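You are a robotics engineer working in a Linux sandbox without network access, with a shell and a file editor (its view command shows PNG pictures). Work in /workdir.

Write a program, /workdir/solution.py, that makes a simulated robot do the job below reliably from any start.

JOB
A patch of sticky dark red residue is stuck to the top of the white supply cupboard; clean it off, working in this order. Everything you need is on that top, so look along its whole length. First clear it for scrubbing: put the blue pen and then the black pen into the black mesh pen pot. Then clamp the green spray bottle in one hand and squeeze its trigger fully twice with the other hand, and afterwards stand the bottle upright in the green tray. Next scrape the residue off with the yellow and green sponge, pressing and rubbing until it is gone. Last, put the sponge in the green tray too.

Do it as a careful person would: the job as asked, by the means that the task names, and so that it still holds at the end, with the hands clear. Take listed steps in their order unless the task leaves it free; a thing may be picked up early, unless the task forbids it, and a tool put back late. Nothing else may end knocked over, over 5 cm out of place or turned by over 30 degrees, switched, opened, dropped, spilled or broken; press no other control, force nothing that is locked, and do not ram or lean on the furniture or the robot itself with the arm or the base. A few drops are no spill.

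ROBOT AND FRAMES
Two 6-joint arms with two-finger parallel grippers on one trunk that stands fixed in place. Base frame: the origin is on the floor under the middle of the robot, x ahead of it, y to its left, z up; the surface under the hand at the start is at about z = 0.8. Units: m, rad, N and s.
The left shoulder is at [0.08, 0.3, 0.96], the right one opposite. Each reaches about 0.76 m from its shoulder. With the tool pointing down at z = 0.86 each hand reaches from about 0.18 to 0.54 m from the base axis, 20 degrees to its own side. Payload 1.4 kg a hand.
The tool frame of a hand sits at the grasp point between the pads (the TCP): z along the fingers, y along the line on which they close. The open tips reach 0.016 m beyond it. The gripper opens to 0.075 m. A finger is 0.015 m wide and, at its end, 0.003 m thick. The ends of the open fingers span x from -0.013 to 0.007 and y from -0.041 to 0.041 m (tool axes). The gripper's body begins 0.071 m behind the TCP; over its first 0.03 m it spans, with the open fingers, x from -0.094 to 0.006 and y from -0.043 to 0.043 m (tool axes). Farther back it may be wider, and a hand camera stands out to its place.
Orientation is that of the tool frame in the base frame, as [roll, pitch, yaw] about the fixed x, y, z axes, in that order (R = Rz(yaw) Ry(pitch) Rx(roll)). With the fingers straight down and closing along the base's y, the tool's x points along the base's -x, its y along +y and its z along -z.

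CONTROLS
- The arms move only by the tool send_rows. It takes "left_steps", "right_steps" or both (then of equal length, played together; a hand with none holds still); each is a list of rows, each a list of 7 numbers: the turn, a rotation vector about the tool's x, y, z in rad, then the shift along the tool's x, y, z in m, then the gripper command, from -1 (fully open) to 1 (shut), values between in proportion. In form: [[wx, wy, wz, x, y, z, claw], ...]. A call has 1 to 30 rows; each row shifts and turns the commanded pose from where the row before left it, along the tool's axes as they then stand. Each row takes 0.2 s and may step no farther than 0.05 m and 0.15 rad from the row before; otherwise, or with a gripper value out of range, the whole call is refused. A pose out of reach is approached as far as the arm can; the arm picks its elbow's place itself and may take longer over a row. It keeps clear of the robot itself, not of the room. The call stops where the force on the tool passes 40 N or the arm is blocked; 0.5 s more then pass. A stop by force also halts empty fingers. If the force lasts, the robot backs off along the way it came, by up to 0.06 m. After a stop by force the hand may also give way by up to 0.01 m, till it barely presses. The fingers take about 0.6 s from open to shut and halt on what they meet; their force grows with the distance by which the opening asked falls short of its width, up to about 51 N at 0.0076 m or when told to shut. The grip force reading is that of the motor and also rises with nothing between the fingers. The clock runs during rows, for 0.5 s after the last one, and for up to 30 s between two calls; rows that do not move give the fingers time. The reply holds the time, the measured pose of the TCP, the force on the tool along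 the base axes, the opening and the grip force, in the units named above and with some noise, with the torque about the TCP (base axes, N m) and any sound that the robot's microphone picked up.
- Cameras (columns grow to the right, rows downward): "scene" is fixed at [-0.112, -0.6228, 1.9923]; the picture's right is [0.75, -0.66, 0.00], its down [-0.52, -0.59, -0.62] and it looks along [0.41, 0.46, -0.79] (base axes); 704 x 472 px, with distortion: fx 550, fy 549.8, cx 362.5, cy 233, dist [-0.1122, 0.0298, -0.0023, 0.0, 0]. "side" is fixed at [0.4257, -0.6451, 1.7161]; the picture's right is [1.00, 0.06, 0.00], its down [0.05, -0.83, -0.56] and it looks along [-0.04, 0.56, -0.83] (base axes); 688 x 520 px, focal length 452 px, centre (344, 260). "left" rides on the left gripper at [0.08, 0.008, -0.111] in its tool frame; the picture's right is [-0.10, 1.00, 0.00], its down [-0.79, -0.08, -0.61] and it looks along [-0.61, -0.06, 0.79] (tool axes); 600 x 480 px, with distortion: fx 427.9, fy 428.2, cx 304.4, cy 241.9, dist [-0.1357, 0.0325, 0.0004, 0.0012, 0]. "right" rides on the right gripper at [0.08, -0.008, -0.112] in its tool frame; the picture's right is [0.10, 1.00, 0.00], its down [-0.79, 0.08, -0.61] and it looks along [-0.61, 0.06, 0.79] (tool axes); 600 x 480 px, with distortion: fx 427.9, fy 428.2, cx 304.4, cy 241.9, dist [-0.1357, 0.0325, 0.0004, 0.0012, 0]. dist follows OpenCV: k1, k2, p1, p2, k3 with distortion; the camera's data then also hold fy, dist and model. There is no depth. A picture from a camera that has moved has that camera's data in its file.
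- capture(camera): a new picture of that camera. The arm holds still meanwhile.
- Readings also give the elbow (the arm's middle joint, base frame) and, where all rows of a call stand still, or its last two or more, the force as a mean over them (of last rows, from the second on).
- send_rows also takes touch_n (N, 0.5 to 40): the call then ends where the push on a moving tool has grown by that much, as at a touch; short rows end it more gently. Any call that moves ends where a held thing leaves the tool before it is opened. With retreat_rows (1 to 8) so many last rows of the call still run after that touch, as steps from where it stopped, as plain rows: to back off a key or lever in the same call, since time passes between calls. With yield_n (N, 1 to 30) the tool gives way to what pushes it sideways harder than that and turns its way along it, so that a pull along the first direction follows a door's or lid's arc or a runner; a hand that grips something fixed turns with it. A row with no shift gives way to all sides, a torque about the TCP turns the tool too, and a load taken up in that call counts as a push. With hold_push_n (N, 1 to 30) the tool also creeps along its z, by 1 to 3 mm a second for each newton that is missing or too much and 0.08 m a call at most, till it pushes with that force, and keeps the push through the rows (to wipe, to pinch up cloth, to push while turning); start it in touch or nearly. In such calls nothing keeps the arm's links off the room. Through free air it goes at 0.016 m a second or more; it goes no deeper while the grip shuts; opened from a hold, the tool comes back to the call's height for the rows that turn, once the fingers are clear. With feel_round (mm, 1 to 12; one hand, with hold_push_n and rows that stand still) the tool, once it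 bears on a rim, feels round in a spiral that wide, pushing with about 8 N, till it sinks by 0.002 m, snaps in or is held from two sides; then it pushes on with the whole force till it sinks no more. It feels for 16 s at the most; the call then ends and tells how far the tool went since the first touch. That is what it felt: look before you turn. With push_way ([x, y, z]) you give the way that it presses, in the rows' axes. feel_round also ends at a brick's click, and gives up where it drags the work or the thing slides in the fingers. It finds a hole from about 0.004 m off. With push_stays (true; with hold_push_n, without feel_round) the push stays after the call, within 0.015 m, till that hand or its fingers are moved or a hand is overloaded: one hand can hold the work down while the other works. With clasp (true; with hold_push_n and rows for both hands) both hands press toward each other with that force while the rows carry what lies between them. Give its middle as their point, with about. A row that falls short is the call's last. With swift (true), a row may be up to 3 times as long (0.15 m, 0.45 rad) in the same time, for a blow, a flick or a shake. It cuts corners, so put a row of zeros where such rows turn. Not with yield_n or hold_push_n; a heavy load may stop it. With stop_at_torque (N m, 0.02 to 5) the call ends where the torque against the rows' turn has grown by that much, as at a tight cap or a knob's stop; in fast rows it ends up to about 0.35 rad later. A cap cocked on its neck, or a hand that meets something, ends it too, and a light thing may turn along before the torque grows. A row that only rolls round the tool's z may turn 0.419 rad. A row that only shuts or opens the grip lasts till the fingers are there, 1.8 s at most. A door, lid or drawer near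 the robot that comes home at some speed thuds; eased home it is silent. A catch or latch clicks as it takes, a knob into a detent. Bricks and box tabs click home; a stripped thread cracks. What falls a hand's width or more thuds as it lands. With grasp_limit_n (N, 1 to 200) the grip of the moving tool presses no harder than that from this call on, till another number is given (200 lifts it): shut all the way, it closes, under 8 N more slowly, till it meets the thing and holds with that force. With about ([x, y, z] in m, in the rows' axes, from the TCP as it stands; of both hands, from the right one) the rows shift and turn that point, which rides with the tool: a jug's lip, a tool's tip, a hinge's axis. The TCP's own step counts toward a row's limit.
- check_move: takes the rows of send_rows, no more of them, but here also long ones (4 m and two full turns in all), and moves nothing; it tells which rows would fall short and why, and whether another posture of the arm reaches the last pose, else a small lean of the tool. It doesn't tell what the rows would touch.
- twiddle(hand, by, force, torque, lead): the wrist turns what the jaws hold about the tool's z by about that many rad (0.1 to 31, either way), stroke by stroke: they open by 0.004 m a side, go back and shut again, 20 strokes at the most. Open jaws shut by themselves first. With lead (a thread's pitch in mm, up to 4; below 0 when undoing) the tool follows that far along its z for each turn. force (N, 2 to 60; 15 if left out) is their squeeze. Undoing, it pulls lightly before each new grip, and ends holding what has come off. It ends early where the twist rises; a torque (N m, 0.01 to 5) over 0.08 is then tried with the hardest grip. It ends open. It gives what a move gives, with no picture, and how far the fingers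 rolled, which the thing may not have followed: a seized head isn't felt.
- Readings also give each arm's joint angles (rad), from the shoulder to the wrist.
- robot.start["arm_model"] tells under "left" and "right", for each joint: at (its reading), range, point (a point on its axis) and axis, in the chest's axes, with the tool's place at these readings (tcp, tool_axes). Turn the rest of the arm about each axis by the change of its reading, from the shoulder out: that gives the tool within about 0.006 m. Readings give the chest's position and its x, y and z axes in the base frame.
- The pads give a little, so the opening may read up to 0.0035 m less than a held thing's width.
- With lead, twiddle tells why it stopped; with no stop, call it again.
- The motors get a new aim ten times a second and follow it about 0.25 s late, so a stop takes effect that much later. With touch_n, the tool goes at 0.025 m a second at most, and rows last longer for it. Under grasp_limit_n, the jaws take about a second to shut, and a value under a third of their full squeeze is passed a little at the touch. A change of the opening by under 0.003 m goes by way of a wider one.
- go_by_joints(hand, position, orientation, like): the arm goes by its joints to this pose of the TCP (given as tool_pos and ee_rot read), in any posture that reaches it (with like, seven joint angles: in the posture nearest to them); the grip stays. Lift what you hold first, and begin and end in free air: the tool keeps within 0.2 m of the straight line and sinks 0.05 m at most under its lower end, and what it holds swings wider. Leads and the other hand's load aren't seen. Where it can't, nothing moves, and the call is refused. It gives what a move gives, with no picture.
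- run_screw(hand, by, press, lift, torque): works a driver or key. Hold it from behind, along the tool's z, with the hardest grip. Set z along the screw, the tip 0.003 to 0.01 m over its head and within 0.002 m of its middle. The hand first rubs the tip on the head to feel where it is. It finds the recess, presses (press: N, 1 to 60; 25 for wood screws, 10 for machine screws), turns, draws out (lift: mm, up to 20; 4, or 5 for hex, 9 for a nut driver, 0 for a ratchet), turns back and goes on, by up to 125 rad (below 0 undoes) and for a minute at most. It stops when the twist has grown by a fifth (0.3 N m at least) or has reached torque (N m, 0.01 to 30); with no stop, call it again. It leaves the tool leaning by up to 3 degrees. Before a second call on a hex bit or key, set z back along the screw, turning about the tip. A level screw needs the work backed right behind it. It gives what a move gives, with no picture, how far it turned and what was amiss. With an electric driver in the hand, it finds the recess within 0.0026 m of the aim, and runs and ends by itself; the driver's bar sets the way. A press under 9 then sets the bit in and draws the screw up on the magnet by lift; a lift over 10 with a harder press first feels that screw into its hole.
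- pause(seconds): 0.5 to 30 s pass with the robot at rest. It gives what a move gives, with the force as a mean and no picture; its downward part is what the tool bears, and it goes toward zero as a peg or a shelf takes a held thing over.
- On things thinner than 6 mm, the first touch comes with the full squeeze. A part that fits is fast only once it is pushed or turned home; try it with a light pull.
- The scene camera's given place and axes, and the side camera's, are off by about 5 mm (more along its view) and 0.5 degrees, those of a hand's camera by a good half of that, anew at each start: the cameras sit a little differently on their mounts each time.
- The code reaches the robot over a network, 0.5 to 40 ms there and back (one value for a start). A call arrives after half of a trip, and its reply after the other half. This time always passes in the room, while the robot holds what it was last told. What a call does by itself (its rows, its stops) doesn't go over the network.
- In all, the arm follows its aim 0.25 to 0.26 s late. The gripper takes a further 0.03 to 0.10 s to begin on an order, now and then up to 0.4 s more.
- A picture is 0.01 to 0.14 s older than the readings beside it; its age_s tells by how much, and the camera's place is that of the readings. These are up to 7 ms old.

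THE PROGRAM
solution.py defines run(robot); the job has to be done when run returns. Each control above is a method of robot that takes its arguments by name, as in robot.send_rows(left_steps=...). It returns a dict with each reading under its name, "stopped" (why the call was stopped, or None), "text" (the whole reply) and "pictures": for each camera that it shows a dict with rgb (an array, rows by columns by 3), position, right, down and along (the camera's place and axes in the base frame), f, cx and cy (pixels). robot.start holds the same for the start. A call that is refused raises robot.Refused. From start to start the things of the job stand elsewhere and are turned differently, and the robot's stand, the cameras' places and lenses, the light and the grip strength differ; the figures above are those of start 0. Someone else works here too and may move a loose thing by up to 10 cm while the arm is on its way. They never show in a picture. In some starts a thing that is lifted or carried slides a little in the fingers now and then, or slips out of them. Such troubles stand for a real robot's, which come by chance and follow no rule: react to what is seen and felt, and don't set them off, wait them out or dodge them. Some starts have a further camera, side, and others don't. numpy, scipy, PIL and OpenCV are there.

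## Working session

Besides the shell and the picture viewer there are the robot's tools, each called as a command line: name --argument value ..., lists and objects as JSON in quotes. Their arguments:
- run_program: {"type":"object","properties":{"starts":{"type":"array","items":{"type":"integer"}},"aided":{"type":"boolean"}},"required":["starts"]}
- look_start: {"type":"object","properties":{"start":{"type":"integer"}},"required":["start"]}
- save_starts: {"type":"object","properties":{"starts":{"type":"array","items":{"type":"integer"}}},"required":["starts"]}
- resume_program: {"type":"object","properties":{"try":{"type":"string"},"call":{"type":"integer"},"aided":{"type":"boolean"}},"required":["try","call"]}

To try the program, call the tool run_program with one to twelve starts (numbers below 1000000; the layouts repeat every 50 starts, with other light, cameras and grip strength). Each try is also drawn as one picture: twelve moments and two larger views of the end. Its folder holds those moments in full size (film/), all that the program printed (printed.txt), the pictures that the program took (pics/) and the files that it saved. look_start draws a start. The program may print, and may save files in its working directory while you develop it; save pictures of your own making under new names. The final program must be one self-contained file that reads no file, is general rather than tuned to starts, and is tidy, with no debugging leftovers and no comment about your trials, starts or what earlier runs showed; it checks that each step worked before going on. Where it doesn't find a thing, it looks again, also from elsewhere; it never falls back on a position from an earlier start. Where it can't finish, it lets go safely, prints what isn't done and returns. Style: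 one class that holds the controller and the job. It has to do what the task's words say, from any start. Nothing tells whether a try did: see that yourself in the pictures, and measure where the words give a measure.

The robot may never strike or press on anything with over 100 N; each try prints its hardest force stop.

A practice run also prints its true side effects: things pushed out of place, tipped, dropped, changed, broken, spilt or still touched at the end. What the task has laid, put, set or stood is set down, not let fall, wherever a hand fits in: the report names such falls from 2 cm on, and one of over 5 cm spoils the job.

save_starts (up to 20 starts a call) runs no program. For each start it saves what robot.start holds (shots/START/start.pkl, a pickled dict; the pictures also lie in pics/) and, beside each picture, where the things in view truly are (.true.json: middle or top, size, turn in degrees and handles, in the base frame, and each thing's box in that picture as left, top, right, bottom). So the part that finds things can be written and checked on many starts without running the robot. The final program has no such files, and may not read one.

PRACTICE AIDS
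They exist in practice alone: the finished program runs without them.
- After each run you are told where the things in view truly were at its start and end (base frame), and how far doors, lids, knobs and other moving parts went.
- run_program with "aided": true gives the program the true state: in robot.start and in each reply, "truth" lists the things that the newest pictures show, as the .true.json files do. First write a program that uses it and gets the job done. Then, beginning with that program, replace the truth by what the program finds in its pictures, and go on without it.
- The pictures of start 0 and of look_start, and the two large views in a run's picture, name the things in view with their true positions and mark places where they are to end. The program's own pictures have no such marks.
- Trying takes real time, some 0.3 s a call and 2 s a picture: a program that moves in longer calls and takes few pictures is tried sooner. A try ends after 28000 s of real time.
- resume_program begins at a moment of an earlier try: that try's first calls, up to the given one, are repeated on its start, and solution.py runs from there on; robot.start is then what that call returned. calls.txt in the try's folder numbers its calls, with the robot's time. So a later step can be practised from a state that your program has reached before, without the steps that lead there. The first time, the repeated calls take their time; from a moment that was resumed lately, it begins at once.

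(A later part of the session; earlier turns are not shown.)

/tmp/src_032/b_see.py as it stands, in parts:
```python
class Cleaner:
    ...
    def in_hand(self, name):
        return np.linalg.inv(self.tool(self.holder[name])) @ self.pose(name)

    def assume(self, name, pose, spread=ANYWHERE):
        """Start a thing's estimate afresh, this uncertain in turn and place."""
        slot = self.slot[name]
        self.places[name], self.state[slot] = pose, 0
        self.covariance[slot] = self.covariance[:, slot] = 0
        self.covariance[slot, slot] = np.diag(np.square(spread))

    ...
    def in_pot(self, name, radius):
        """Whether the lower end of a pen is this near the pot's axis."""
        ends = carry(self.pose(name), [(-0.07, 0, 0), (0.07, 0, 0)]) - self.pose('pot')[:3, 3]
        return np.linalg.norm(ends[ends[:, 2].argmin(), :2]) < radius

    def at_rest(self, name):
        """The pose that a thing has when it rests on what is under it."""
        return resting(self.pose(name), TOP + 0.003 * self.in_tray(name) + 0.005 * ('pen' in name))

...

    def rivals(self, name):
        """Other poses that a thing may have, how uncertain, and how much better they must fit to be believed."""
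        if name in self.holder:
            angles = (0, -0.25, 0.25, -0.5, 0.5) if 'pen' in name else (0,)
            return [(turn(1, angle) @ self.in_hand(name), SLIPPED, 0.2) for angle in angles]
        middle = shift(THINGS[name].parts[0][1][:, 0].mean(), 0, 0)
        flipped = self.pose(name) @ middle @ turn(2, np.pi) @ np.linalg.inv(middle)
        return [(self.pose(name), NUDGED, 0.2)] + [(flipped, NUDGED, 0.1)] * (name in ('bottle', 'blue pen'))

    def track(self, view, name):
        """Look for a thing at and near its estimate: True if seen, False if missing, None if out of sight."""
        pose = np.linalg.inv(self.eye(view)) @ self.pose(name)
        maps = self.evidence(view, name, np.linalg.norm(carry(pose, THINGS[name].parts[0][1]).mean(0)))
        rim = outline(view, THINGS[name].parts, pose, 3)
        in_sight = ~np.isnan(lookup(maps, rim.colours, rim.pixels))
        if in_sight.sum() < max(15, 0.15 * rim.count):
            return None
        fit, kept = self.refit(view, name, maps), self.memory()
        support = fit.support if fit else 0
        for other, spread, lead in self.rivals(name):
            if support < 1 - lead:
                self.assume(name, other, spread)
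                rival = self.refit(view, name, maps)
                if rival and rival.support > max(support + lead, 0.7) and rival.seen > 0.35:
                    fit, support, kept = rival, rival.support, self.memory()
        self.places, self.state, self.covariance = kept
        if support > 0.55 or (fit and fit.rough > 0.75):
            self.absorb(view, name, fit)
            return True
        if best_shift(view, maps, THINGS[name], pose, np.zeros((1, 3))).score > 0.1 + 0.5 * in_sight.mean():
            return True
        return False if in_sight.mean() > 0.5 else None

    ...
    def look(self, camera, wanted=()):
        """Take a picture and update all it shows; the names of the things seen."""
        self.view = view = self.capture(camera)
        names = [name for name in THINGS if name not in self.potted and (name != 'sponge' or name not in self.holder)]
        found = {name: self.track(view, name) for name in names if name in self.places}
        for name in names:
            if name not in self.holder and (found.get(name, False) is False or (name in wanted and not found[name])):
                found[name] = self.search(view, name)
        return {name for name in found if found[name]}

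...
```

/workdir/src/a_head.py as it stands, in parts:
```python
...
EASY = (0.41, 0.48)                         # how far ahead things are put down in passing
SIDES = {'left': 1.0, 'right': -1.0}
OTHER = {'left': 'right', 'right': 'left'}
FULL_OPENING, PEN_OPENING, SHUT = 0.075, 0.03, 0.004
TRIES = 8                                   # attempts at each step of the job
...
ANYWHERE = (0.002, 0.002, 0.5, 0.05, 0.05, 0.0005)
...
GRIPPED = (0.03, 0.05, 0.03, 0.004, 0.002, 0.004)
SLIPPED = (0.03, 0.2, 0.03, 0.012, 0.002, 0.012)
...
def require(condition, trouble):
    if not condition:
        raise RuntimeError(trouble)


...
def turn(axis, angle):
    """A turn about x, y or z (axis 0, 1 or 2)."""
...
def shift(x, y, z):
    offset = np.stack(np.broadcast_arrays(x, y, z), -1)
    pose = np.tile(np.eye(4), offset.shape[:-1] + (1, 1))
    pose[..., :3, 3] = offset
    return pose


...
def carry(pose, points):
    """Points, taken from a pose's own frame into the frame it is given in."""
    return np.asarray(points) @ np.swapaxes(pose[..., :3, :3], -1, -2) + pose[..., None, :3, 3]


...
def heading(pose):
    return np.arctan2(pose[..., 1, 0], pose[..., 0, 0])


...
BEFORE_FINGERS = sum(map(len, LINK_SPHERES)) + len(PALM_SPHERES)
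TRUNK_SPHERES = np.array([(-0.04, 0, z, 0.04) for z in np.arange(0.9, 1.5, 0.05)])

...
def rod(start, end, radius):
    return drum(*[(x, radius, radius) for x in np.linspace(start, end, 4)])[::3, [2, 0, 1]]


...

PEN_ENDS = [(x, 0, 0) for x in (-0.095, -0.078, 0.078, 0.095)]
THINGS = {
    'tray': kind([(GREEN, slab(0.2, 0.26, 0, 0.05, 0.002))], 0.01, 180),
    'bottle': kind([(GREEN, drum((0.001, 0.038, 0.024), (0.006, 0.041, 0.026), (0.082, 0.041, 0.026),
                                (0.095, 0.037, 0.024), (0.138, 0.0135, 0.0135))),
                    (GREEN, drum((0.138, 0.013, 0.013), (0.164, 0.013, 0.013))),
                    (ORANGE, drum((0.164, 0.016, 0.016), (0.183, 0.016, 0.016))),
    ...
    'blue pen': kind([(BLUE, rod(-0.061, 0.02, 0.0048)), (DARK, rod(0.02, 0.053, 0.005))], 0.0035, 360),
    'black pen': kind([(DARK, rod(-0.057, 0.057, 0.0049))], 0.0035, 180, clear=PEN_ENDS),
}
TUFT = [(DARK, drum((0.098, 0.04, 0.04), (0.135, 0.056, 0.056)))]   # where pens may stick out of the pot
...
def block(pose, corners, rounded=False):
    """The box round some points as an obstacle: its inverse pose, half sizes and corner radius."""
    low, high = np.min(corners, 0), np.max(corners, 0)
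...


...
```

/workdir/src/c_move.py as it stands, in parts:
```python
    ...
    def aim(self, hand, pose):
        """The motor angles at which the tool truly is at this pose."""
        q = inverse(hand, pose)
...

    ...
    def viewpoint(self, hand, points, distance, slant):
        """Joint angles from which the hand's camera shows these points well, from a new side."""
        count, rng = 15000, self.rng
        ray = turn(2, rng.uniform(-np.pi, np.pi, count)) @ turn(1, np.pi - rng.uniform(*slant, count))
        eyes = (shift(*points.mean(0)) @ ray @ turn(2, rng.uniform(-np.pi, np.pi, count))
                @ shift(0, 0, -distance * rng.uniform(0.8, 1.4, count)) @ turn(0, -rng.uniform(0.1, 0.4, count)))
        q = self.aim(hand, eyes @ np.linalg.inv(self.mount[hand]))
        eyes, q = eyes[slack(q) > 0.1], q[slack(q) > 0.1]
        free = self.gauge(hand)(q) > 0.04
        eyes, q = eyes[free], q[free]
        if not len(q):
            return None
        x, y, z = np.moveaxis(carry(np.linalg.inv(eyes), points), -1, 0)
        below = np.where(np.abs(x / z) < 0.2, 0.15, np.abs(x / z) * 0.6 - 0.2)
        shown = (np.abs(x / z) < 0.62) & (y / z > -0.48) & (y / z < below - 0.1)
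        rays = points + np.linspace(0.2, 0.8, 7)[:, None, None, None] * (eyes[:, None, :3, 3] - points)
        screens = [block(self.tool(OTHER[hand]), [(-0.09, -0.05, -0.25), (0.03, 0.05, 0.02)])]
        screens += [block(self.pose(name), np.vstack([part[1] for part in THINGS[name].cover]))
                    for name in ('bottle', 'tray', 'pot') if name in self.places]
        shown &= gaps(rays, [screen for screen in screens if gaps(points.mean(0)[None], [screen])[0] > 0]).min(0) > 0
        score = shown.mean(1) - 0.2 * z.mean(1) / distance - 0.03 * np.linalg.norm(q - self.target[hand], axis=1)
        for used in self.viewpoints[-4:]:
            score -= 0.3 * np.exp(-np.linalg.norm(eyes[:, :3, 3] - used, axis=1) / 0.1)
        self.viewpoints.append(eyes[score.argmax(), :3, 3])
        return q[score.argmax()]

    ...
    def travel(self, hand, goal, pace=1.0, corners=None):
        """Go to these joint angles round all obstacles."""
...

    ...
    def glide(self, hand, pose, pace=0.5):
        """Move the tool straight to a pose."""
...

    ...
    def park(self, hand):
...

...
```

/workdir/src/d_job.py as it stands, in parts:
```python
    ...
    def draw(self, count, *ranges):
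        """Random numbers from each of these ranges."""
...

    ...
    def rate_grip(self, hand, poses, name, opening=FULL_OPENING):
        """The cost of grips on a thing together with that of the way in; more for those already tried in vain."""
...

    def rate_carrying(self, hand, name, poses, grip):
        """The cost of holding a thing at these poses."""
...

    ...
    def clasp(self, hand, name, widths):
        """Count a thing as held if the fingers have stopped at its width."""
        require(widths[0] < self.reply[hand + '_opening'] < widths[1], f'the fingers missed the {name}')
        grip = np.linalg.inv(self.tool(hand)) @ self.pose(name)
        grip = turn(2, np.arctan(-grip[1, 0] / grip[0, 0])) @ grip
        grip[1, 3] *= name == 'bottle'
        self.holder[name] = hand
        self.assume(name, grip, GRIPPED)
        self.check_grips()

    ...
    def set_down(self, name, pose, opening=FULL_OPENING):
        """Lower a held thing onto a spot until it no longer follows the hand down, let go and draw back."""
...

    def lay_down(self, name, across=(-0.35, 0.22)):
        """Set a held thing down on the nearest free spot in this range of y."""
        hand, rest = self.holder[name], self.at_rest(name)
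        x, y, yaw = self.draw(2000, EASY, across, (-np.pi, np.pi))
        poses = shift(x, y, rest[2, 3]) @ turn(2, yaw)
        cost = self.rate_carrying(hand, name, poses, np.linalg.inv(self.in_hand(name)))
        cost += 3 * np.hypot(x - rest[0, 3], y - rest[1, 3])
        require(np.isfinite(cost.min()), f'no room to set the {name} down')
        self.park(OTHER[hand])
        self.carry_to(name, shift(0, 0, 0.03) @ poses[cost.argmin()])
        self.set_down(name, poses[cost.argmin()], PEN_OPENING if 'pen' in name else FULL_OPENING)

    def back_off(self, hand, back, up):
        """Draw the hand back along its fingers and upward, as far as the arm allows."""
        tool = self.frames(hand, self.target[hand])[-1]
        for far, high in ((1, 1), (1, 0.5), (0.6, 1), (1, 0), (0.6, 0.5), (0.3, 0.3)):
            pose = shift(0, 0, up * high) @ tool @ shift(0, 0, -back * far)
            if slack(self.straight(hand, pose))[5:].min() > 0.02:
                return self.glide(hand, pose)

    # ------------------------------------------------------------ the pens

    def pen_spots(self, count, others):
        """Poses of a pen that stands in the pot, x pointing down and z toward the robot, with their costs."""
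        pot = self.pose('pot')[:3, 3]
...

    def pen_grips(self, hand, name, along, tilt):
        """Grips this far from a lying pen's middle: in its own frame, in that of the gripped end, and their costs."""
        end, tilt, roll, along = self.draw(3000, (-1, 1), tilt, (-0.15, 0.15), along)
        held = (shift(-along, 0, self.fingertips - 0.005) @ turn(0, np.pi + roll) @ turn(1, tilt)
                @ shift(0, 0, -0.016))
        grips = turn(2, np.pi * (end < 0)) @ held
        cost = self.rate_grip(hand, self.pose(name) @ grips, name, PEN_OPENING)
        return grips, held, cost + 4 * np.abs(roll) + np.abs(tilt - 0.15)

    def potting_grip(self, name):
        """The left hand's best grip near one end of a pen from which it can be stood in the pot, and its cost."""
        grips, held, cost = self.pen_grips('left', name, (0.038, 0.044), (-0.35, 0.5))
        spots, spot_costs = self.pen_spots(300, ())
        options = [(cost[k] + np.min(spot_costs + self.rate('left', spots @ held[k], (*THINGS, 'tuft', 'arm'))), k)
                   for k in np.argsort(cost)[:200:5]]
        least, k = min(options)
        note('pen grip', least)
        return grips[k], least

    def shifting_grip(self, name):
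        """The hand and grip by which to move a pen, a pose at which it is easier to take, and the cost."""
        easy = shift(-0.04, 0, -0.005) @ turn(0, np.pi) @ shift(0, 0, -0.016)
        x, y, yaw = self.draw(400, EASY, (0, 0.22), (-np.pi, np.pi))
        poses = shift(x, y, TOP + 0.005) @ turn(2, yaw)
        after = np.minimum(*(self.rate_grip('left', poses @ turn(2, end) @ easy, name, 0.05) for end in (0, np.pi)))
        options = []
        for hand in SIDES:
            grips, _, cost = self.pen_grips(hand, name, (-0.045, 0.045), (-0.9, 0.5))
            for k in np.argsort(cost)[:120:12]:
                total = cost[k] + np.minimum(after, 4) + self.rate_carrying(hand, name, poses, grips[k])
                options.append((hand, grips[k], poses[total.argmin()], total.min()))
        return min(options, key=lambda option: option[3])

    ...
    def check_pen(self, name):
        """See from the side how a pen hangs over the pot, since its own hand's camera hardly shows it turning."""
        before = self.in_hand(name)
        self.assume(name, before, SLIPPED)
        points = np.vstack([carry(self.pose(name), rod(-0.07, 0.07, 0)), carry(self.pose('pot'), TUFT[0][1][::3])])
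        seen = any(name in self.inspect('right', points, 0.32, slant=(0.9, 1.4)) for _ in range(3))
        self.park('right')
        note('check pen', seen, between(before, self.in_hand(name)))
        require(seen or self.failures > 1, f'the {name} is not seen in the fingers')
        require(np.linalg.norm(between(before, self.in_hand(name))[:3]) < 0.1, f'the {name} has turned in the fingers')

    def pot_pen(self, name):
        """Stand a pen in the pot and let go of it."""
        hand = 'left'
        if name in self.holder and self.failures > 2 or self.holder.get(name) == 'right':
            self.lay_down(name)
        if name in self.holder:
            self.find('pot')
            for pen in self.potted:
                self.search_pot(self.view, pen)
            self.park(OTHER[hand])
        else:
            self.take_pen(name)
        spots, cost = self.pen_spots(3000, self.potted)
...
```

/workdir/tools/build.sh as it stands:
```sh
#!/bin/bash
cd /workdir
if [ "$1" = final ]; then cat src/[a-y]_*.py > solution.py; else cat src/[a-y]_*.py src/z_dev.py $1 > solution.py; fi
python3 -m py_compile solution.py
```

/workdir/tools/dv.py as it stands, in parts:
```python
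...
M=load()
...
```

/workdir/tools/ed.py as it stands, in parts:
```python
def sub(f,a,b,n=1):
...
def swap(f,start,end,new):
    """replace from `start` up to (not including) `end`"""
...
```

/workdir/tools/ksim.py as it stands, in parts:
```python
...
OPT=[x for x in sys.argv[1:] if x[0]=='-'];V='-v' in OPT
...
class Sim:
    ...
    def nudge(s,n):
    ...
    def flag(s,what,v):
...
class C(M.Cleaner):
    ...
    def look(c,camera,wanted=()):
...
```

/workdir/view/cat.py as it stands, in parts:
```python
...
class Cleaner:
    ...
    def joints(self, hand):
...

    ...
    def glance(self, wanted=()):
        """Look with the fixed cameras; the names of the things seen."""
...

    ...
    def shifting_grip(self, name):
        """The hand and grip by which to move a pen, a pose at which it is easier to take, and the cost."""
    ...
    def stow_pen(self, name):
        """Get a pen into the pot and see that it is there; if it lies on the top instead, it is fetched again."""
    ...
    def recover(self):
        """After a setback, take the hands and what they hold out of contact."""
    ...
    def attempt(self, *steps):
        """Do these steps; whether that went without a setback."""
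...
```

View /workdir/view/a.png

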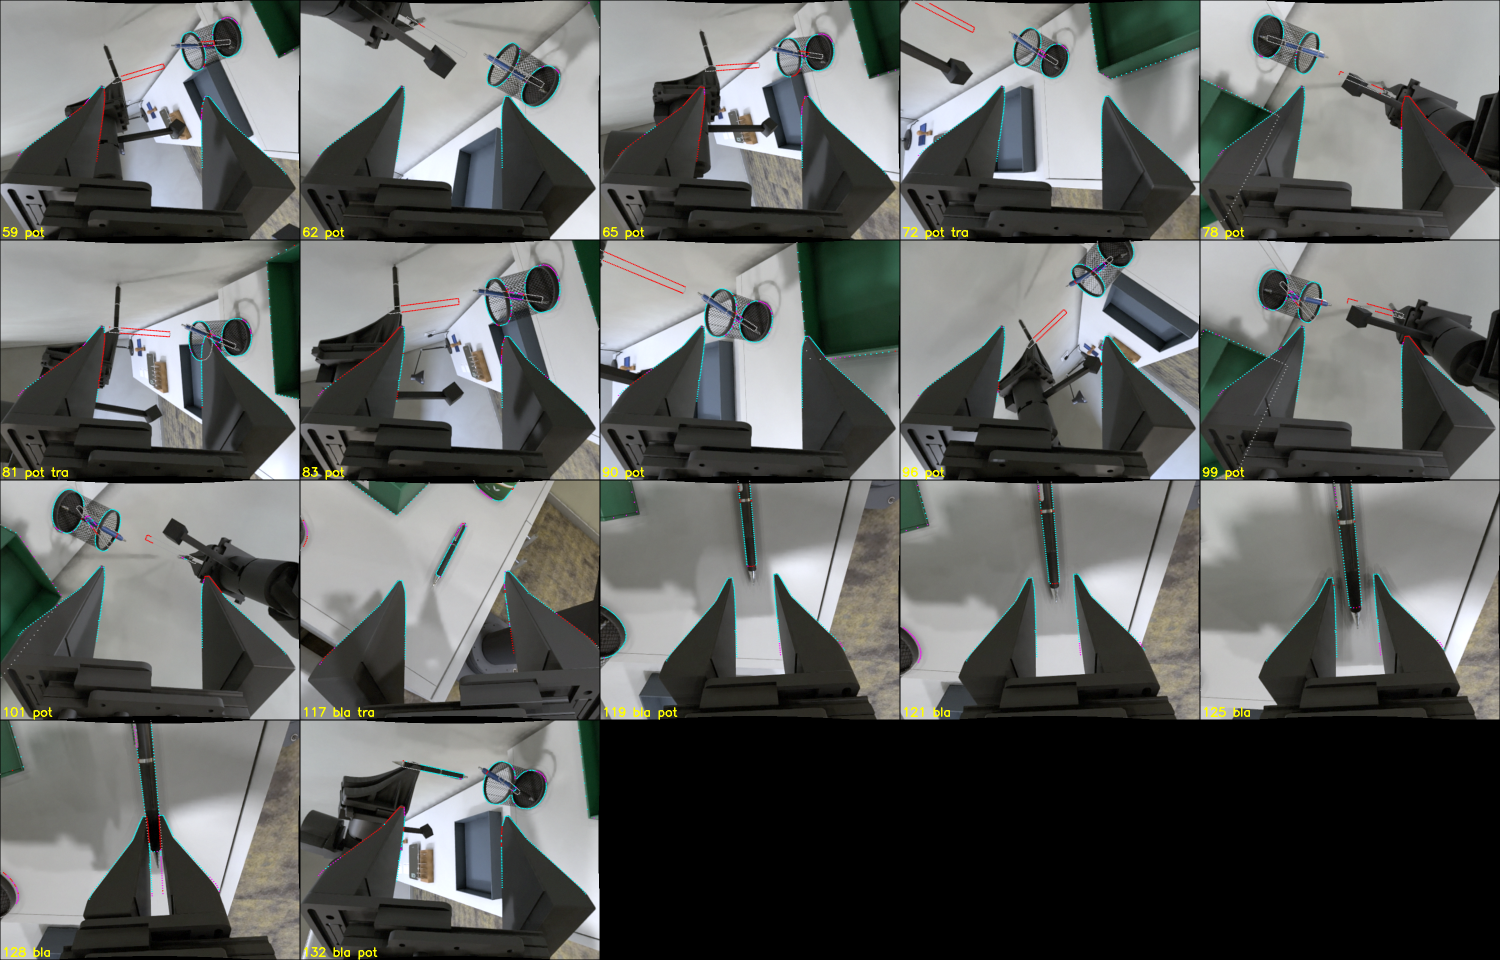

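```bash
cd /workdir; python3 - <<'E'
import sys; sys.path.insert(0,'tools')
from ed import sub, swap
f='src/b_see.py'
sub(f, '''    def assume(self, name, pose, spread=ANYWHERE):''', '''    def swung(self, name, angle):
        """The pose in the hand of a thing that has turned this far between the fingertips."""
        return shift(0, 0, 0.011) @ turn(1, angle) @ shift(0, 0, -0.011) @ self.in_hand(name)

    def assume(self, name, pose, spread=ANYWHERE):''')
sub(f, '''    def rivals(self, name):''', '''    def rivals(self, view, name):''')
sub(f, '''            angles = (0, -0.25, 0.25, -0.5, 0.5) if 'pen' in name else (0,)
            return [(turn(1, angle) @ self.in_hand(name), SLIPPED, 0.2) for angle in angles]
''', '''            swings = 'pen' in name and view.camera != self.holder[name]
            angles = sorted(np.arange(-1.8, 0.7, 0.2), key=abs) if swings else [0]
            return [(self.swung(name, angle), SLIPPED, 0.2) for angle in angles]
''')
sub(f, "self.rivals(name)", "self.rivals(view, name)")
sub(f, '''        names = [name for name in THINGS if name not in self.potted and (name != 'sponge' or name not in self.holder)]
''', '''        unclear = [name for name in self.holder if name == 'sponge' or 'pen' in name and camera not in SIDES]
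        names = [name for name in THINGS if name not in self.potted + unclear]
''')
f='src/c_move.py'
sub(f, '''        screens = [block(self.tool(OTHER[hand]), [(-0.09, -0.05, -0.25), (0.03, 0.05, 0.02)])]
''', '''        screens = [block(self.tool(OTHER[hand]), corners) for corners in HAND_BOXES]
''')
f='src/a_head.py'
sub(f, '''TRUNK_SPHERES =''', '''HAND_BOXES = [[(-0.09, -0.05, -0.25), (0.02, 0.05, -0.01)], [(0, -0.03, -0.15), (0.11, 0.03, -0.095)]]
TRUNK_SPHERES =''')
f='src/d_job.py'
swap(f, "    def lay_down(self", "    def back_off(", '''    def lay_down(self, name, across=(-0.35, 0.22)):
        """Set a held thing down on the nearest free spot in this range of y.

        A pen that cannot be held level is set on its lower end first, and turned flat round that end.
        """
        hand, rest, pen = self.holder[name], self.at_rest(name), 'pen' in name
        x, y, yaw, swing = self.draw(4000, EASY, across, (-np.pi, np.pi), (-1.2 * pen, 1.2 * pen))
        poses, grips = shift(x, y, rest[2, 3]) @ turn(2, yaw), np.linalg.inv(self.swung(name, swing))
        cost = self.rate_carrying(hand, name, poses, grips) + 3 * np.hypot(x - rest[0, 3], y - rest[1, 3]) + abs(swing)
        cost += self.rate_carrying(hand, name, shift(0, 0, 0.03 + 0.11 * abs(np.sin(swing))) @ poses, grips)
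        k = cost.argmin()
        require(np.isfinite(cost[k]), f'no room to set the {name} down')
        tool = poses[k] @ grips[k]
        ends = carry(tool @ self.swung(name, np.linspace(0, swing[k], 2 + int(abs(swing[k]) / 0.25))), PEN_TIPS)
        end = ends[:, ends[0, :, 2].argmin()]
        arc = shift(*(end[-1] - end).T) @ tool
        self.park(OTHER[hand])
        self.travel(hand, self.aim(hand, shift(0, 0, 0.03) @ arc[0]), 0.8)
        for pose in arc[:-1]:
            self.glide(hand, shift(0, 0, 0.003) @ pose, 0.25)
        self.assume(name, np.linalg.inv(grips[k]), GRIPPED)
        self.set_down(name, poses[k], PEN_OPENING if pen else FULL_OPENING)

''')
swap(f, "    def pen_grips(self", "    def potting_grip(", '''    def pen_grips(self, hand, name, along, tilt, skew):
        """Grips this far from a lying pen's middle, which turns by the skew as the fingers shut.

        They are given in the pen's frame before and after that, and in that of the gripped end, with their costs.
        """
        end, tilt, roll, along, skew = self.draw(6000, (-1, 1), tilt, (-0.2, 0.2), along, (-skew, skew))
        point, flip = shift(-along, 0, self.fingertips - 0.005), turn(2, np.pi * (end < 0))
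        lean = turn(0, np.pi + roll) @ turn(1, tilt) @ shift(0, 0, -0.016)
        grips = flip @ point @ turn(2, skew) @ lean
        cost = self.rate_grip(hand, self.pose(name) @ grips, name, PEN_OPENING)
        return grips, flip @ point @ lean, point @ lean, cost + 4 * np.abs(roll) + 3 * np.abs(skew) + np.abs(tilt - 0.15)

''')
sub(f, "grips, held, cost = self.pen_grips('left', name, (0.038, 0.044), (-0.35, 0.5))", "grips, _, held, cost = self.pen_grips('left', name, (0.038, 0.044), (-0.35, 0.5), 0)")
sub(f, '''            grips, _, cost = self.pen_grips(hand, name, (-0.045, 0.045), (-0.9, 0.5))
''', '''            grips, held, _, cost = self.pen_grips(hand, name, (-0.045, 0.045), (-0.9, 0.5), 0.5)
''')
sub(f, "self.rate_carrying(hand, name, poses, grips[k])\n                options", "self.rate_carrying(hand, name, poses, held[k])\n                options")
sub(f, '''        points = np.vstack([carry(self.pose(name), rod(-0.07, 0.07, 0)), carry(self.pose('pot'), TUFT[0][1][::3])])
''', '''        fan = carry(self.tool('left') @ self.swung(name, np.array([0, 0, -0.7, -1.4])), np.linspace(*PEN_TIPS, 8))
        points = np.vstack([*fan, carry(self.pose('pot'), TUFT[0][1][::3])])
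''')
sub(f, "require(seen or self.failures > 1, f'the {name} is not seen in the fingers')", "require(seen or self.failures > 2, f'the {name} is not seen in the fingers')")
sub(f, '''        if name in self.holder and self.failures > 2 or self.holder.get(name) == 'right':
''', '''        if name in self.holder and (self.failures > 1 or self.holder[name] != hand or abs(self.in_hand(name)[2, 0]) > 0.8):
''')
f='src/a_head.py'
sub(f, "PEN_ENDS = [(x, 0, 0) for x in (-0.095, -0.078, 0.078, 0.095)]\n", "PEN_TIPS = [(-0.07, 0, 0), (0.07, 0, 0)]\nPAST_PEN = [(x, 0, 0) for x in (-0.095, -0.078, 0.078, 0.095)]\n")
sub(f, "clear=PEN_ENDS", "clear=PAST_PEN")
sub('src/b_see.py', "carry(self.pose(name), [(-0.07, 0, 0), (0.07, 0, 0)])", "carry(self.pose(name), PEN_TIPS)")
E
awk 'length>120' src/[a-y]_*.py; export OMP_NUM_THREADS=1; python3 tools/show.py 033:102 54 105 | grep PIC | cut -c1-200;python3 tools/show.py 033:75 30 60 | grep PIC | cut -c1-200; cat tools/ksim.py
```

```text
        return grips, flip @ point @ lean, point @ lean, cost + 4 * np.abs(roll) + 3 * np.abs(skew) + np.abs(tilt - 0.15)
        if name in self.holder and (self.failures > 1 or self.holder[name] != hand or abs(self.in_hand(name)[2, 0]) > 0.8):
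54 PIC left lift_pen<take_pen<pot_pen<stow_pen<attempt<w :: bla* 4 -3 -0 t0/35 
59 PIC right inspect<check_pen<pot_pen<stow_pen<attempt<w :: pot 1 -6 -0 | bla* 12 7 -2 t8/147 
62 PIC right inspect<check_pen<pot_pen<stow_pen<attempt<w :: pot 1 -6 -0 UNSEEN
65 PIC right inspect<check_pen<pot_pen<stow_pen<attempt<w :: pot 1 -6 -0 | bla* 12 7 -3 t9/146 
72 PIC right inspect<survey<tour<find<pot_pen<stow_pen :: tra 3 -7 0 | pot 1 -6 -0 UNSEEN
78 PIC right inspect<check_pen<pot_pen<stow_pen<attempt<w :: pot 1 -7 -0 UNSEEN
81 PIC right inspect<check_pen<pot_pen<stow_pen<attempt<w :: tra 2 -7 0 | pot 1 -7 -0 | bla* 5 -9 0 t11/144 
83 PIC right inspect<check_pen<pot_pen<stow_pen<attempt<w :: pot 1 -7 -0 | bla* -6 -15 1 t12/144 
90 PIC right inspect<survey<tour<find<pot_pen<stow_pen :: pot 0 -7 -0 UNSEEN
96 PIC right inspect<check_pen<pot_pen<stow_pen<attempt<w :: pot 0 -7 -0 | bla* -0 -6 -1 t15/143 
99 PIC right inspect<check_pen<pot_pen<stow_pen<attempt<w :: pot 0 -7 -0 UNSEEN
101 PIC right inspect<check_pen<pot_pen<stow_pen<attempt<w :: pot 0 -7 -0 UNSEEN
104 PIC scene glance<pot_pen<stow_pen<attempt<work :: tra 2 -7 0 | bot -0 -6 0 | spo -1 -6 1 | pot 0 -7 -0 UNSEEN
30 PIC left inspect<survey<tour<find<take_pen<pot_pen :: tra 3 -1 0 | pot 2 1 0 | blu 3 1 1 t0/54 
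32 PIC left check<reach_for<lift_pen<take_pen<pot_pen<st :: pot 1 1 -0 | blu 3 0 1 t0/54 | bla 1 6 0 
34 PIC left check<reach_for<lift_pen<take_pen<pot_pen<st :: pot -0 2 -0 | blu 3 2 1 t0/54 
38 PIC left check<reach_for<lift_pen<take_pen<pot_pen<st :: pot -0 2 -0 | blu 3 3 1 t0/54 
41 PIC left lift_pen<take_pen<pot_pen<stow_pen<attempt<w :: pot -0 2 -0 | blu* 4 3 -0 t3/76 
46 PIC right inspect<check_pen<pot_pen<stow_pen<attempt<w :: pot -4 0 -0 | blu* -5 3 -1 t62/90 
52 PIC right inspect<survey<tour<find<pot_pen<stow_pen :: pot -5 -1 -0 | blu* -7 -1 1 t62/90 
57 PIC right inspect<check_pen<pot_pen<stow_pen<attempt<w :: tra -2 -2 -0 | pot -4 -1 -0 | blu* -5 1 0 t84/90 
59 PIC scene glance<pot_pen<stow_pen<attempt<work :: tra -2 -3 -0 | bot -3 -1 0 | spo -5 -2 0 | pot -4 -1 -0 | bla -3 3 0 UNSEEN
"""ksim.py starts.. [-m move things at random] [-sN seed] [-v]: the planner on an ideal kinematic robot with ideal sight"""
import sys;sys.path.insert(0,'/workdir/tools')
from dv import *
from scipy.spatial.transform import Rotation as Rot
from multiprocessing import Pool
import io,contextlib,traceback
M.FRICTION[:]=0;M.STIFFNESS=M.STIFFNESS*1e6
OPT=[x for x in sys.argv[1:] if x[0]=='-'];V='-v' in OPT
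def stack():
    fr=sys._getframe(1);out=[]
    while fr:
        if 'cat.py' in fr.f_code.co_filename and fr.f_code.co_name not in('hop','send','follow','glide','bring','attempt','work','<lambda>','<genexpr>'): out.append(fr.f_code.co_name)
        fr=fr.f_back
    return '<'.join(out[:3])
def footprint(n,P):
    c=np.vstack([p[1] for p in M.THINGS[n].cover]);lo,hi=c.min(0),c.max(0)
    if n=='bottle': lo[0],hi[0]=-.041,.041
    return M.carry(P,np.mgrid[lo[0]:hi[0]:9j,lo[1]:hi[1]:9j,0:1].reshape(3,-1).T)[:,:2]
class Sim:
    class Refused(Exception): pass
    def __init__(s,S,seed):
        s.start=pickle.load(open(f'/workdir/shots/{S}/start.pkl','rb'));s.rng=rng=np.random.default_rng(seed*1000+S)
        T=start_truth(S);p=T.pop('pens');rng.shuffle(p);T['blue pen'],T['black pen']=p[:2];s.W=T
        if '-r' in OPT: s.W=T=s.shuffle(rng)
        s.corner=T['wiper'][:2,3]-(.304,.1);s.residue=s.corner+(.123,.3);s.held={};s.rubs=0;s.warn={};s.calls=0;s.rows=0;s.inpot=set();s.events=[]
        s.r={k:v for k,v in s.start.items() if k!='pictures'};s.cmd={}
        for h in M.SIDES: s.cmd[h]=M.pose_of([*Rot.from_euler('xyz',s.r[h+'_ee_rot']).as_rotvec(),*s.r[h+'_tool_pos']]);s.put(h)
        if '-t' in OPT: s.W['tray']=M.shift(s.corner[0]+.31,s.corner[1]+.5+rng.uniform(0,.04),.8)@M.turn(2,rng.uniform(-.05,.05));s.W['pot']=M.shift(s.corner[0]+.3,s.corner[1]+.73,.8)
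        if '-m' in OPT: s.nudge(rng.choice(['blue pen','black pen','bottle','bottle','sponge','pot','tray']))
        for o in OPT:
            if o[:2]=='-b': s.W['bottle']=M.shift(*s.W['bottle'][:3,3])@M.turn(2,rng.uniform(-np.pi,np.pi) if o=='-b' else np.radians(float(o[2:])))
    def shuffle(s,rng):
        Ts=[start_truth(k) for k in range(30)]
        for T in Ts: p=T.pop('pens');rng.shuffle(p);T['blue pen'],T['black pen']=p[:2]
        w=np.array([.62,-.35])+rng.choice([-.05,0,.05],2);corner=w-(.304,.1);res=corner+(.123,.3)
        while 1:
            W={}
            for n in ('wiper','tray','pot','bottle','sponge','blue pen','black pen'):
                for _ in range(50):
                    T=Ts[rng.integers(30)];j=n!='wiper';P=M.shift(*(w-T['wiper'][:2,3]+j*rng.normal(0,.012,2)),0)@T[n]@M.turn(2,j*rng.normal(0,.04 if n=='tray' else .4));f=footprint(n,P)
                    if not j or (f>corner+.005).all() and (f<corner+(.415,.795)).all() and np.linalg.norm(f-res,axis=1).min()>.03 and all(np.linalg.norm(f[:,None]-footprint(m,W[m]),axis=-1).min()>.022 for m in W): W[n]=P;break
            if len(W)==7: return W
    def nudge(s,n):
        for _ in range(200):
            a=s.rng.uniform(-np.pi,np.pi);d=s.rng.uniform(.04,.1);P=M.shift(d*np.cos(a),d*np.sin(a),0)@s.W[n];f=footprint(n,P)
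            if (f>s.corner+.01).all() and (f<s.corner+(.41,.79)).all() and np.linalg.norm(f-s.residue,axis=1).min()>.03 and all(np.linalg.norm(f[:,None]-footprint(m,s.W[m]),axis=-1).min()>.025 for m in s.W if m!=n):
                s.W[n]=P;s.events.append(f'moved {n}');return
    def put(s,h):
        q=M.inverse(h,s.cmd[h]);g=-M.SIDES[h];s.r[h+'_joint angles']=[g*q[0],q[1],0,q[2],q[3],g*q[4]+np.pi/2,g*q[5]]
        s.r[h+'_tool_pos']=s.cmd[h][:3,3];s.r[h+'_ee_rot']=Rot.from_matrix(s.cmd[h][:3,:3]).as_euler('xyz')
        for n,(hh,G) in s.held.items():
            if hh==h: s.W[n]=s.cmd[h]@G
        return q
    def flag(s,what,v):
        k=(stack(),what);s.warn[k]=min(v,s.warn.get(k,9))
    def pause(s,seconds): return dict(s.r,stopped=None,text='')
    def go_by_joints(s,hand,position,orientation,like):
        P=M.pose_of([*Rot.from_euler('xyz',orientation).as_rotvec(),*position]);step=M.between(s.cmd[hand],P)
        n=3;poses=s.cmd[hand]@M.pose_of(np.linspace(0,1,n+1)[:,None]*step)
        return s.send_rows(**{hand+'_steps':[[*r,1-2*s.c.opening[hand]/.075] for r in M.between(poses[:-1],poses[1:])]})
    def send_rows(s,**kw):
        h=next(k[:-6] for k in kw if k.endswith('_steps'));s.calls+=1;text='';qs=[];st=stack();c=s.c
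        for row in kw[h+'_steps']:
            assert np.linalg.norm(row[:3])<=.15 and np.linalg.norm(row[3:6])<=.05,row
            s.cmd[h]=s.cmd[h]@M.pose_of(row[:6]);qs.append(s.put(h));s.rows+=1
        qs=np.array(qs)
        if M.slack(qs).min()<0: s.flag('slack',M.slack(qs).min())
        if len(c.places)>3 and not st.startswith('grip') and 'get_ready' not in st:
            ign=['top']+['tuft']*('pen' in st)
            centres,radii=c.spheres(h,qs,c.tool_spheres(h));solids=c.solids(c.holder)
            ok=M.slack(qs)>.03
            if ok.any() and c.clearance(h,qs[ok],ign).min()<.002:
                names=[n for n,_,_ in solids]+['arm']
                base=c.clearance(h,qs[ok],ign+names).min()
                if base<.002 and 'set_down' not in st: s.flag('room',base)
                for n in names*int(base>=.002):
                    if n=='pot' and st.startswith('stow_pen') or 'set_down' in st: continue
                    v=c.clearance(h,qs[ok],ign+[m for m in names if m!=n]).min()
                    if v<.002 and not(n=='bottle' and ('reach_for' in st or 'back_off' in st)) and not(n=='sponge' and ('reach_for' in st or 'back_off' in st)) and not('pen' in n and ('reach_for' in st or 'back_off' in st)): s.flag(n,v)
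        o=(1-row[6])/2*.075;w,f=0,0
        for n,P in s.W.items():
            x,y,z=M.carry(np.linalg.inv(P),s.cmd[h][None,:3,3])[0];ww=0
            if 'pen' in n and abs(x)<.07 and np.hypot(y,z)<.02 and n not in s.inpot: ww=.0095
            if n=='bottle' and np.hypot(x,y)<.03: ww=.024 if .19<z<.23 else .052 if .14<z<.18 and n in s.held and s.held[n][0]!=h else .026 if .1<z<.19 else 0
            if n=='sponge' and np.hypot(x,y)<.03 and z<.04: ww=.06
            if ww>o:
                w,f=(.041,6) if n=='sponge' else (ww,50)
                if ww==.052: text='heard: click'
                else: s.held.setdefault(n,(h,np.linalg.inv(s.cmd[h])@P))
            elif s.held.get(n,' ')[0]==h:
                del s.held[n]
                if 'pen' in n and np.linalg.norm((P-s.W['pot'])[:2,3])<.035:
                    a=s.rng.uniform(0,7);s.inpot.add(n);s.W[n]=M.shift(*s.W['pot'][:3,3])@M.turn(2,a)@M.shift(.01,0,.063)@M.turn(1,-1.05)
                else:
                    s.W[n]=M.resting(P,M.TOP+.005*('pen' in n));s.events.append('%s down tilt %.2f'%(n[:3],np.arccos(min(1,P[2,2]))))
        s.r[h+'_opening'],s.r[h+'_grasp_force']=max(o,w),f
        if V: print(s.calls,h[0],len(qs),st,s.cmd[h][:3,3],qs[-1])
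        return dict(s.r,stopped=None,text=text)
class C(M.Cleaner):
    def clearance(c,h,q,ign=()): return c.gauge(h,ign)(q)
    def look(c,camera,wanted=()):
        s=c.robot;seen=set();c.view=M.SimpleNamespace(camera=camera)
        for n,P in s.W.items():
            if n in c.potted or (n=='sponge' and n in c.holder): continue
            if camera in M.SIDES:
                x,y,z=M.carry(np.linalg.inv(c.tool(camera)@c.mount[camera])@P,[MID[n] if n!='bottle' else (0,0,.17)])[0]
                if not(z>.03 and abs(x/z)<.75 and abs(y/z)<.65) and n not in c.holder and not (n=='pot' and any('pen' in k for k in c.holder)): continue
            c.assume(n,np.linalg.inv(c.tool(c.holder[n]))@P if n in c.holder else P);seen.add(n)
        return seen
    def search_pot(c,view,n):
        if n in c.robot.inpot: c.assume(n,c.robot.W[n])
        return n in c.robot.inpot
    def search(c,view,n): return n not in c.robot.inpot
    def redness(c,grid,step):
        s=c.robot;s.rubs+=1;spots={1:[(0,0,.025)],2:[(0,.065,.008),(0,-.06,.005)],3:[(.035,-.07,.006)]}.get(s.rubs,[])
        return sum((np.linalg.norm(grid-s.residue-(x,y),axis=-1)<r for x,y,r in spots),np.zeros(grid.shape[:2]))
def one(job):
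    S,seed=job;s=Sim(S,seed);c=s.c=C(s);notes=[];M.note=lambda *a:(notes.append(a),V and print('NOTE',*a));t=time.process_time();out=io.StringIO();b=s.W['bottle']
    with contextlib.redirect_stdout(sys.stdout if V else out):
        try: c.work()
        except Exception: print(traceback.format_exc()[-600:])
    from collections import Counter;txt='; '.join(k[:40 if 'not done' in k else 600]+' x%d'%v*(v>1) for k,v in Counter(out.getvalue().replace('setback: ','').split('\n')).items() if k)
    costs=[a[0][:1]+a[0].split()[-1][:1]+'%.1f'%(np.min(a[1]) if 'grip' in a[0] else a[-1]) for a in notes if 'grip' in a[0] or 'spot' in a[0] or 'turn' in a[0] or 'shift' in a[0]]
    return '%d/%d b(%.2f %.2f %.0f) %s| %s | %s | rows %d cpu %.0f %s'%(S,seed,*b[:2,3],np.degrees(M.heading(b)),txt,', '.join(s.events).replace('bot down tilt 0.00, ','').replace(' down tilt',''),' '.join(costs),s.rows,time.process_time()-t,' '.join('!%s:%s %.3f'%(*k,v) for k,v in s.warn.items()))
if __name__=='__main__':
    a=[j for x in sys.argv[1:] if x[0]!='-' for j in (range(int(x.split(':')[0]),int(x.split(':')[1])+1) if ':' in x else [int(x)])];seed=next((int(x[2:]) for x in OPT if x[1]=='s'),0)
    with Pool(2) as p:
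        for r in (map if V else p.imap)(one,[(S,seed) for S in a]): print(r,flush=True)
```

```bash
cd /workdir; python3 - <<'E'
import sys; sys.path.insert(0,'tools')
from ed import sub, swap
f='src/d_job.py'
sub(f, '''        grip = turn(2, np.arctan(-grip[1, 0] / grip[0, 0])) @ grip
''', '''        pivot = shift(*np.linalg.inv(grip)[:3, 3])
        grip = grip @ pivot @ turn(2, np.arctan(-grip[1, 0] / grip[1, 1])) @ np.linalg.inv(pivot)
''')
sub(f, '''"""Count a thing as held if the fingers have stopped at its width."""''', '''"""Count a thing as held, and turned square to the pads, if the fingers have stopped at its width."""''')
sub(f, '''        return grips, flip @ point @ lean, point @ lean, cost + 4 * np.abs(roll) + 3 * np.abs(skew) + np.abs(tilt - 0.15)
''', '''        cost += 4 * np.abs(roll) + 3 * np.abs(skew) + np.abs(tilt - 0.15)
        return grips, flip @ point @ lean, point @ lean, cost
''')
sub(f, '''        if name in self.holder and (self.failures > 1 or self.holder[name] != hand or abs(self.in_hand(name)[2, 0]) > 0.8):
''', '''        askew = name in self.holder and abs(self.in_hand(name)[2, 0]) > 0.85
        if name in self.holder and (askew or self.failures > 1 or self.holder[name] != hand):
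''')
f='tools/ksim.py'
sub(f, '''            if hh==h: s.W[n]=s.cmd[h]@G
''', '''            if hh==h:
                s.W[n]=s.cmd[h]@G
                if 'pen' in n:
                    sw=lambda a:M.shift(0,0,.011)@M.turn(1,a)@M.shift(0,0,-.011)@G
                    low=lambda G:M.carry(s.cmd[h]@G,M.PEN_TIPS)[...,2].min(-1)
                    if '-w' in OPT and n not in s.swung and s.cmd[h][2,3]>1 and h=='left':
                        s.swung.add(n);a=-s.rng.uniform(0,1.7);G=sw(a);s.events.append('swing %.1f'%a)
                    elif low(G)<M.TOP+.001 and s.cmd[h][2,3]>.822:
                        A=np.array(sorted(np.arange(-.6,.6,.01),key=abs));ok=low(sw(A))>M.TOP
                        if ok.any(): G=sw(A[ok.argmax()])
                        else: s.flag('jam',low(G)-M.TOP)
                    s.held[n]=(h,G);s.W[n]=s.cmd[h]@G
''')
sub(f, "s.held={};", "s.held={};s.swung=set();")
sub(f, '''                else: s.held.setdefault(n,(h,np.linalg.inv(s.cmd[h])@P))
''', '''                else:
                    G=np.linalg.inv(s.cmd[h])@P;pv=M.shift(*np.linalg.inv(G)[:3,3])
                    s.held.setdefault(n,(h,G@pv@M.turn(2,np.arctan(-G[1,0]/G[1,1]))@np.linalg.inv(pv)))
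''')
sub(f, "        for o in OPT:\n            if o[:2]=='-b'", "        if '-p' in OPT: s.nudge('blue pen',.012);s.nudge('black pen',.012)\n        for o in OPT:\n            if o[:2]=='-b'")
sub(f, "def nudge(s,n):", "def nudge(s,n,gap=.025):")
sub(f, ".min()>.025 for m in s.W if m!=n)", ".min()>gap for m in s.W if m!=n)")
sub(f, "notes=[];M.note", "notes=[];'-P' in OPT and [setattr(c,k,lambda:None) for k in('squeeze','stow_bottle','scrub','stow_sponge')];M.note")
E
awk 'length>120' src/[a-y]_*.py; export OMP_NUM_THREADS=1; timeout 570 python3 tools/ksim.py 0:19 -r -w -P 2>&1 | sed 's/!pot_pen<stow_pen:pot -0.0..//' | cut -c1-330
```

```text
0/0 b(0.37 -0.07 164) the blue pen has turned in the fingers; the black pen has turned in the fingers; all done| blu 0.00, swing -0.3, swing -0.6 | pg5.9 sp3.7 pg0.8 pg0.7 | rows 780 cpu 29 
1/0 b(0.45 0.08 -66) the blue pen has turned in the fingers; the black pen has turned in the fingers; all done| blu 0.00, swing -1.0, blu 0.13, bla 0.00, swing -1.1, bla 0.12 | pg4.6 sp2.0 pg0.2 pg0.4 pginf sp3.0 pg0.3 pg0.6 | rows 1078 cpu 39 
2/0 b(0.44 -0.00 20) the blue pen has turned in the fingers; the black pen has turned in the fingers; all done| swing -1.7, blu 0.13, swing -1.3, bla 0.15 | pg2.4 pg0.1 pg0.9 pg0.2 | rows 925 cpu 28 !back_off<recover:room -0.043 !travel<lay_down<pot_pen:room -0.041 
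3/0 b(0.49 -0.03 -153) the blue pen has turned in the fingers; the black pen has turned in the fingers; all done| swing -0.7, swing -0.2 | pg0.4 pg0.4 | rows 726 cpu 21 !back_off<recover:room -0.009 !travel<carry_to<pot_pen:room -0.004 
4/0 b(0.40 -0.02 -156) the blue pen has turned in the fingers; the black pen has turned in the fingers; all done| swing -1.4, blu 0.13, swing -0.6 | pg2.3 pg0.5 pg2.0 | rows 816 cpu 25 
5/0 b(0.49 -0.03 -146) the blue pen has turned in the fingers; the black pen has turned in the fingers; all done| swing -1.2, blu 0.12, bla 0.00, swing -1.6, bla 0.13 | pg0.2 pg0.2 pg4.8 sp0.4 pg0.1 pg0.4 | rows 993 cpu 30 
6/0 b(0.49 -0.10 5) the blue pen has turned in the fingers; the black pen has turned in the fingers; all done| blu 0.00, swing -1.5, blu 0.13, swing -0.4 | pginf sp0.3 pg0.1 pg0.1 pg1.7 | rows 871 cpu 28 
7/0 b(0.42 -0.04 179) the blue pen has turned in the fingers; the black pen has turned in the fingers; all done| swing -1.4, blu 0.13, bla 0.00, swing -1.7, bla 0.13 | pg0.2 pg0.5 pg5.2 sp0.5 pg0.2 pg0.3 | rows 1077 cpu 32 !back_off<recover:room -0.007 !travel<lay_down<pot_pen:room -0.006 
8/0 b(0.41 -0.11 27) the blue pen has turned in the fingers; the black pen has turned in the fingers; all done| swing -1.0, swing -0.4 | pg1.0 pg0.8 | rows 684 cpu 19 !back_off<recover:room -0.018 !travel<carry_to<pot_pen:room -0.015 
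9/0 b(0.48 0.01 171) the blue pen has turned in the fingers; the black pen has turned in the fingers; all done| swing -0.4, bla 0.00, swing -0.1 | pg0.2 pginf sp0.4 pg0.2 | rows 812 cpu 22 
10/0 b(0.46 0.00 180) the blue pen has turned in the fingers; the pot is out of reach; no free way for the left arm; the black pen has turned in the fingers; all done| swing -0.6, blu 0.12, swing -0.2 | pg1.0 pg0.3 pg0.1 | rows 923 cpu 34 !back_off<recover:room -0.023 !travel<lay_down<pot_pen:room -0.018 
11/0 b(0.47 -0.10 21) the blue pen has turned in the fingers; the black pen has turned in the fingers; all done| swing -0.8, swing -1.3, bla 0.13 | pg0.2 pg1.4 pg0.1 | rows 790 cpu 25 
12/0 b(0.42 0.00 128) the blue pen has turned in the fingers; the black pen has turned in the fingers; all done| swing -1.2, blu 0.14, swing -1.2, bla 0.13 | pg2.8 pg0.1 pg0.7 pg0.3 | rows 931 cpu 29 
13/0 b(0.40 -0.00 -180) the blue pen has turned in the fingers; the black pen has turned in the fingers; all done| blu 0.00, swing -0.5, swing -0.6 | pg3.1 sp1.0 pg0.2 pg2.6 | rows 847 cpu 28 
14/0 b(0.42 -0.10 157) the blue pen has turned in the fingers; the black pen has turned in the fingers; all done| swing -0.5, swing -1.2, bla 0.14 | pg0.4 pg0.1 pg0.3 | rows 787 cpu 26 !back_off<recover:room -0.044 !travel<carry_to<pot_pen:room -0.009  !travel<lay_down<pot_pen:room -0.040
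15/0 b(0.49 -0.10 -30) the blue pen has turned in the fingers; the black pen has turned in the fingers; all done| blu 0.00, swing -1.7, blu 0.13, swing -0.3 | pg4.3 sp0.5 pg0.1 pg0.1 pg1.7 | rows 862 cpu 28 !back_off<recover:room -0.056 !travel<lay_down<pot_pen:room -0.053 
16/0 b(0.45 -0.11 -180) the blue pen has turned in the fingers; the black pen has turned in the fingers; all done| swing -0.3, bla 0.00, swing -0.8 | pg0.8 pg3.1 sp0.4 pg0.2 | rows 805 cpu 26 
17/0 b(0.36 -0.02 -75) the blue pen has turned in the fingers; the black pen has turned in the fingers; all done| swing -0.5, swing -0.6 | pg0.2 pg0.2 | rows 674 cpu 21 !back_off<recover:room -0.008 !travel<carry_to<pot_pen:room -0.005 
18/0 b(0.36 -0.04 170) the black pen has turned in the fingers; all done| swing -0.1, swing -0.2 | pg0.2 pg1.1 | rows 564 cpu 17 
19/0 b(0.43 -0.01 -13) the blue pen has turned in the fingers; the black pen has turned in the fingers; all done| swing -0.1, swing -0.2 | pg0.2 pg0.2 | rows 734 cpu 19 
```

```bash
cd /workdir; export OMP_NUM_THREADS=1; cat > /tmp/t57.py <<'E'
import sys;sys.argv=['x','-P']+sys.argv[1:];sys.path.insert(0,'/workdir/tools')
from ksim import *
def job(j):
    S,seed=j;s=Sim(S,seed);c=s.c=C(s);M.note=lambda *a:None
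    name=['blue pen','black pen'][seed%2];before=s.W[name];s.nudge(name,.008)
    for h in M.SIDES: c.reply[h+'_joint angles']=[-M.SIDES[h]*M.SIDES[h]*1.2,-.5,0,1.7,1,np.pi/2,0];c.target[h]=c.joints(h)
    c.look('scene')
    if name=='black pen': c.potted=['blue pen'];c.assume('blue pen',M.shift(*s.W['pot'][:3,3])@M.shift(.01,0,.063)@M.turn(1,-1.05))
    g,cost=c.potting_grip(name);o=c.shifting_grip(name)[3] if cost>3 else 0
    W=s.W;p=W[name]
    return S,seed,cost,o,p[:2,3],np.degrees(M.heading(p)),{k:(W[k]-p)[:2,3] for k in('pot','bottle','tray')}
if __name__=='__main__':
    with Pool(2) as p: R=p.map(job,[(S,k) for S in range(30) for k in range(8)])
    print(len(R),'direct',sum(r[2]<=3 for r in R),'none',sum(not np.isfinite(min(r[2:4])) for r in R),'tight',sum(5<min(r[2:4])<99 for r in R))
    for r in R:
        if min(r[2:4])>5: print(*r)
E
timeout 570 python3 /tmp/t57.py
```

```text
240 direct 184 none 0 tight 1
16 7 inf 5.0339954782751555 [0.503 0.03 ] 92.0 {'pot': array([0.174, 0.219]), 'bottle': array([-0.064, -0.13 ]), 'tray': array([ 0.117, -0.09 ])}
```

```bash
cd /workdir; cat > tools/x_res.py <<'E'
def _loop(c, first, last=7):
    steps = [c.get_ready, lambda: c.stow_pen('blue pen'), lambda: c.stow_pen('black pen'), c.squeeze, c.stow_bottle, c.scrub, c.stow_sponge][first:last]
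    while steps and c.failures < TRIES:
        if c.attempt(steps[0]): steps, c.failures, c.tried = steps[1:], 0, []
        else:
            c.failures += 1
            if not c.attempt(c.recover): c.attempt(c.recover)
    print('left', len(steps)); c.glance()
E
cat tools/x_res.py > tools/x_a.py; cat >> tools/x_a.py <<'E'
RESUME=('033_start68',49)
def _main(c):
    c.failures=1; c.glance(); c.recover(); _loop(c,2,3)
E
tools/build.sh tools/x_a.py; sed -n 45,52p runs/033_start68/calls.txt | cut -c1-150; sed -n 53,60p runs/033_start102/calls.txt | cut -c1-150
```

```text
45 100.8 s send_rows
46 100.8 s capture
47 102.7 s send_rows
48 102.7 s capture
49 104.6 s pause
50 105.9 s send_rows
51 107.0 s send_rows
52 108.2 s send_rows
53 111.2 s send_rows
54 111.2 s capture
55 117.7 s send_rows
56 120.6 s send_rows
57 124.7 s send_rows
58 127.8 s send_rows
59 127.8 s capture
60 131.0 s send_rows
```

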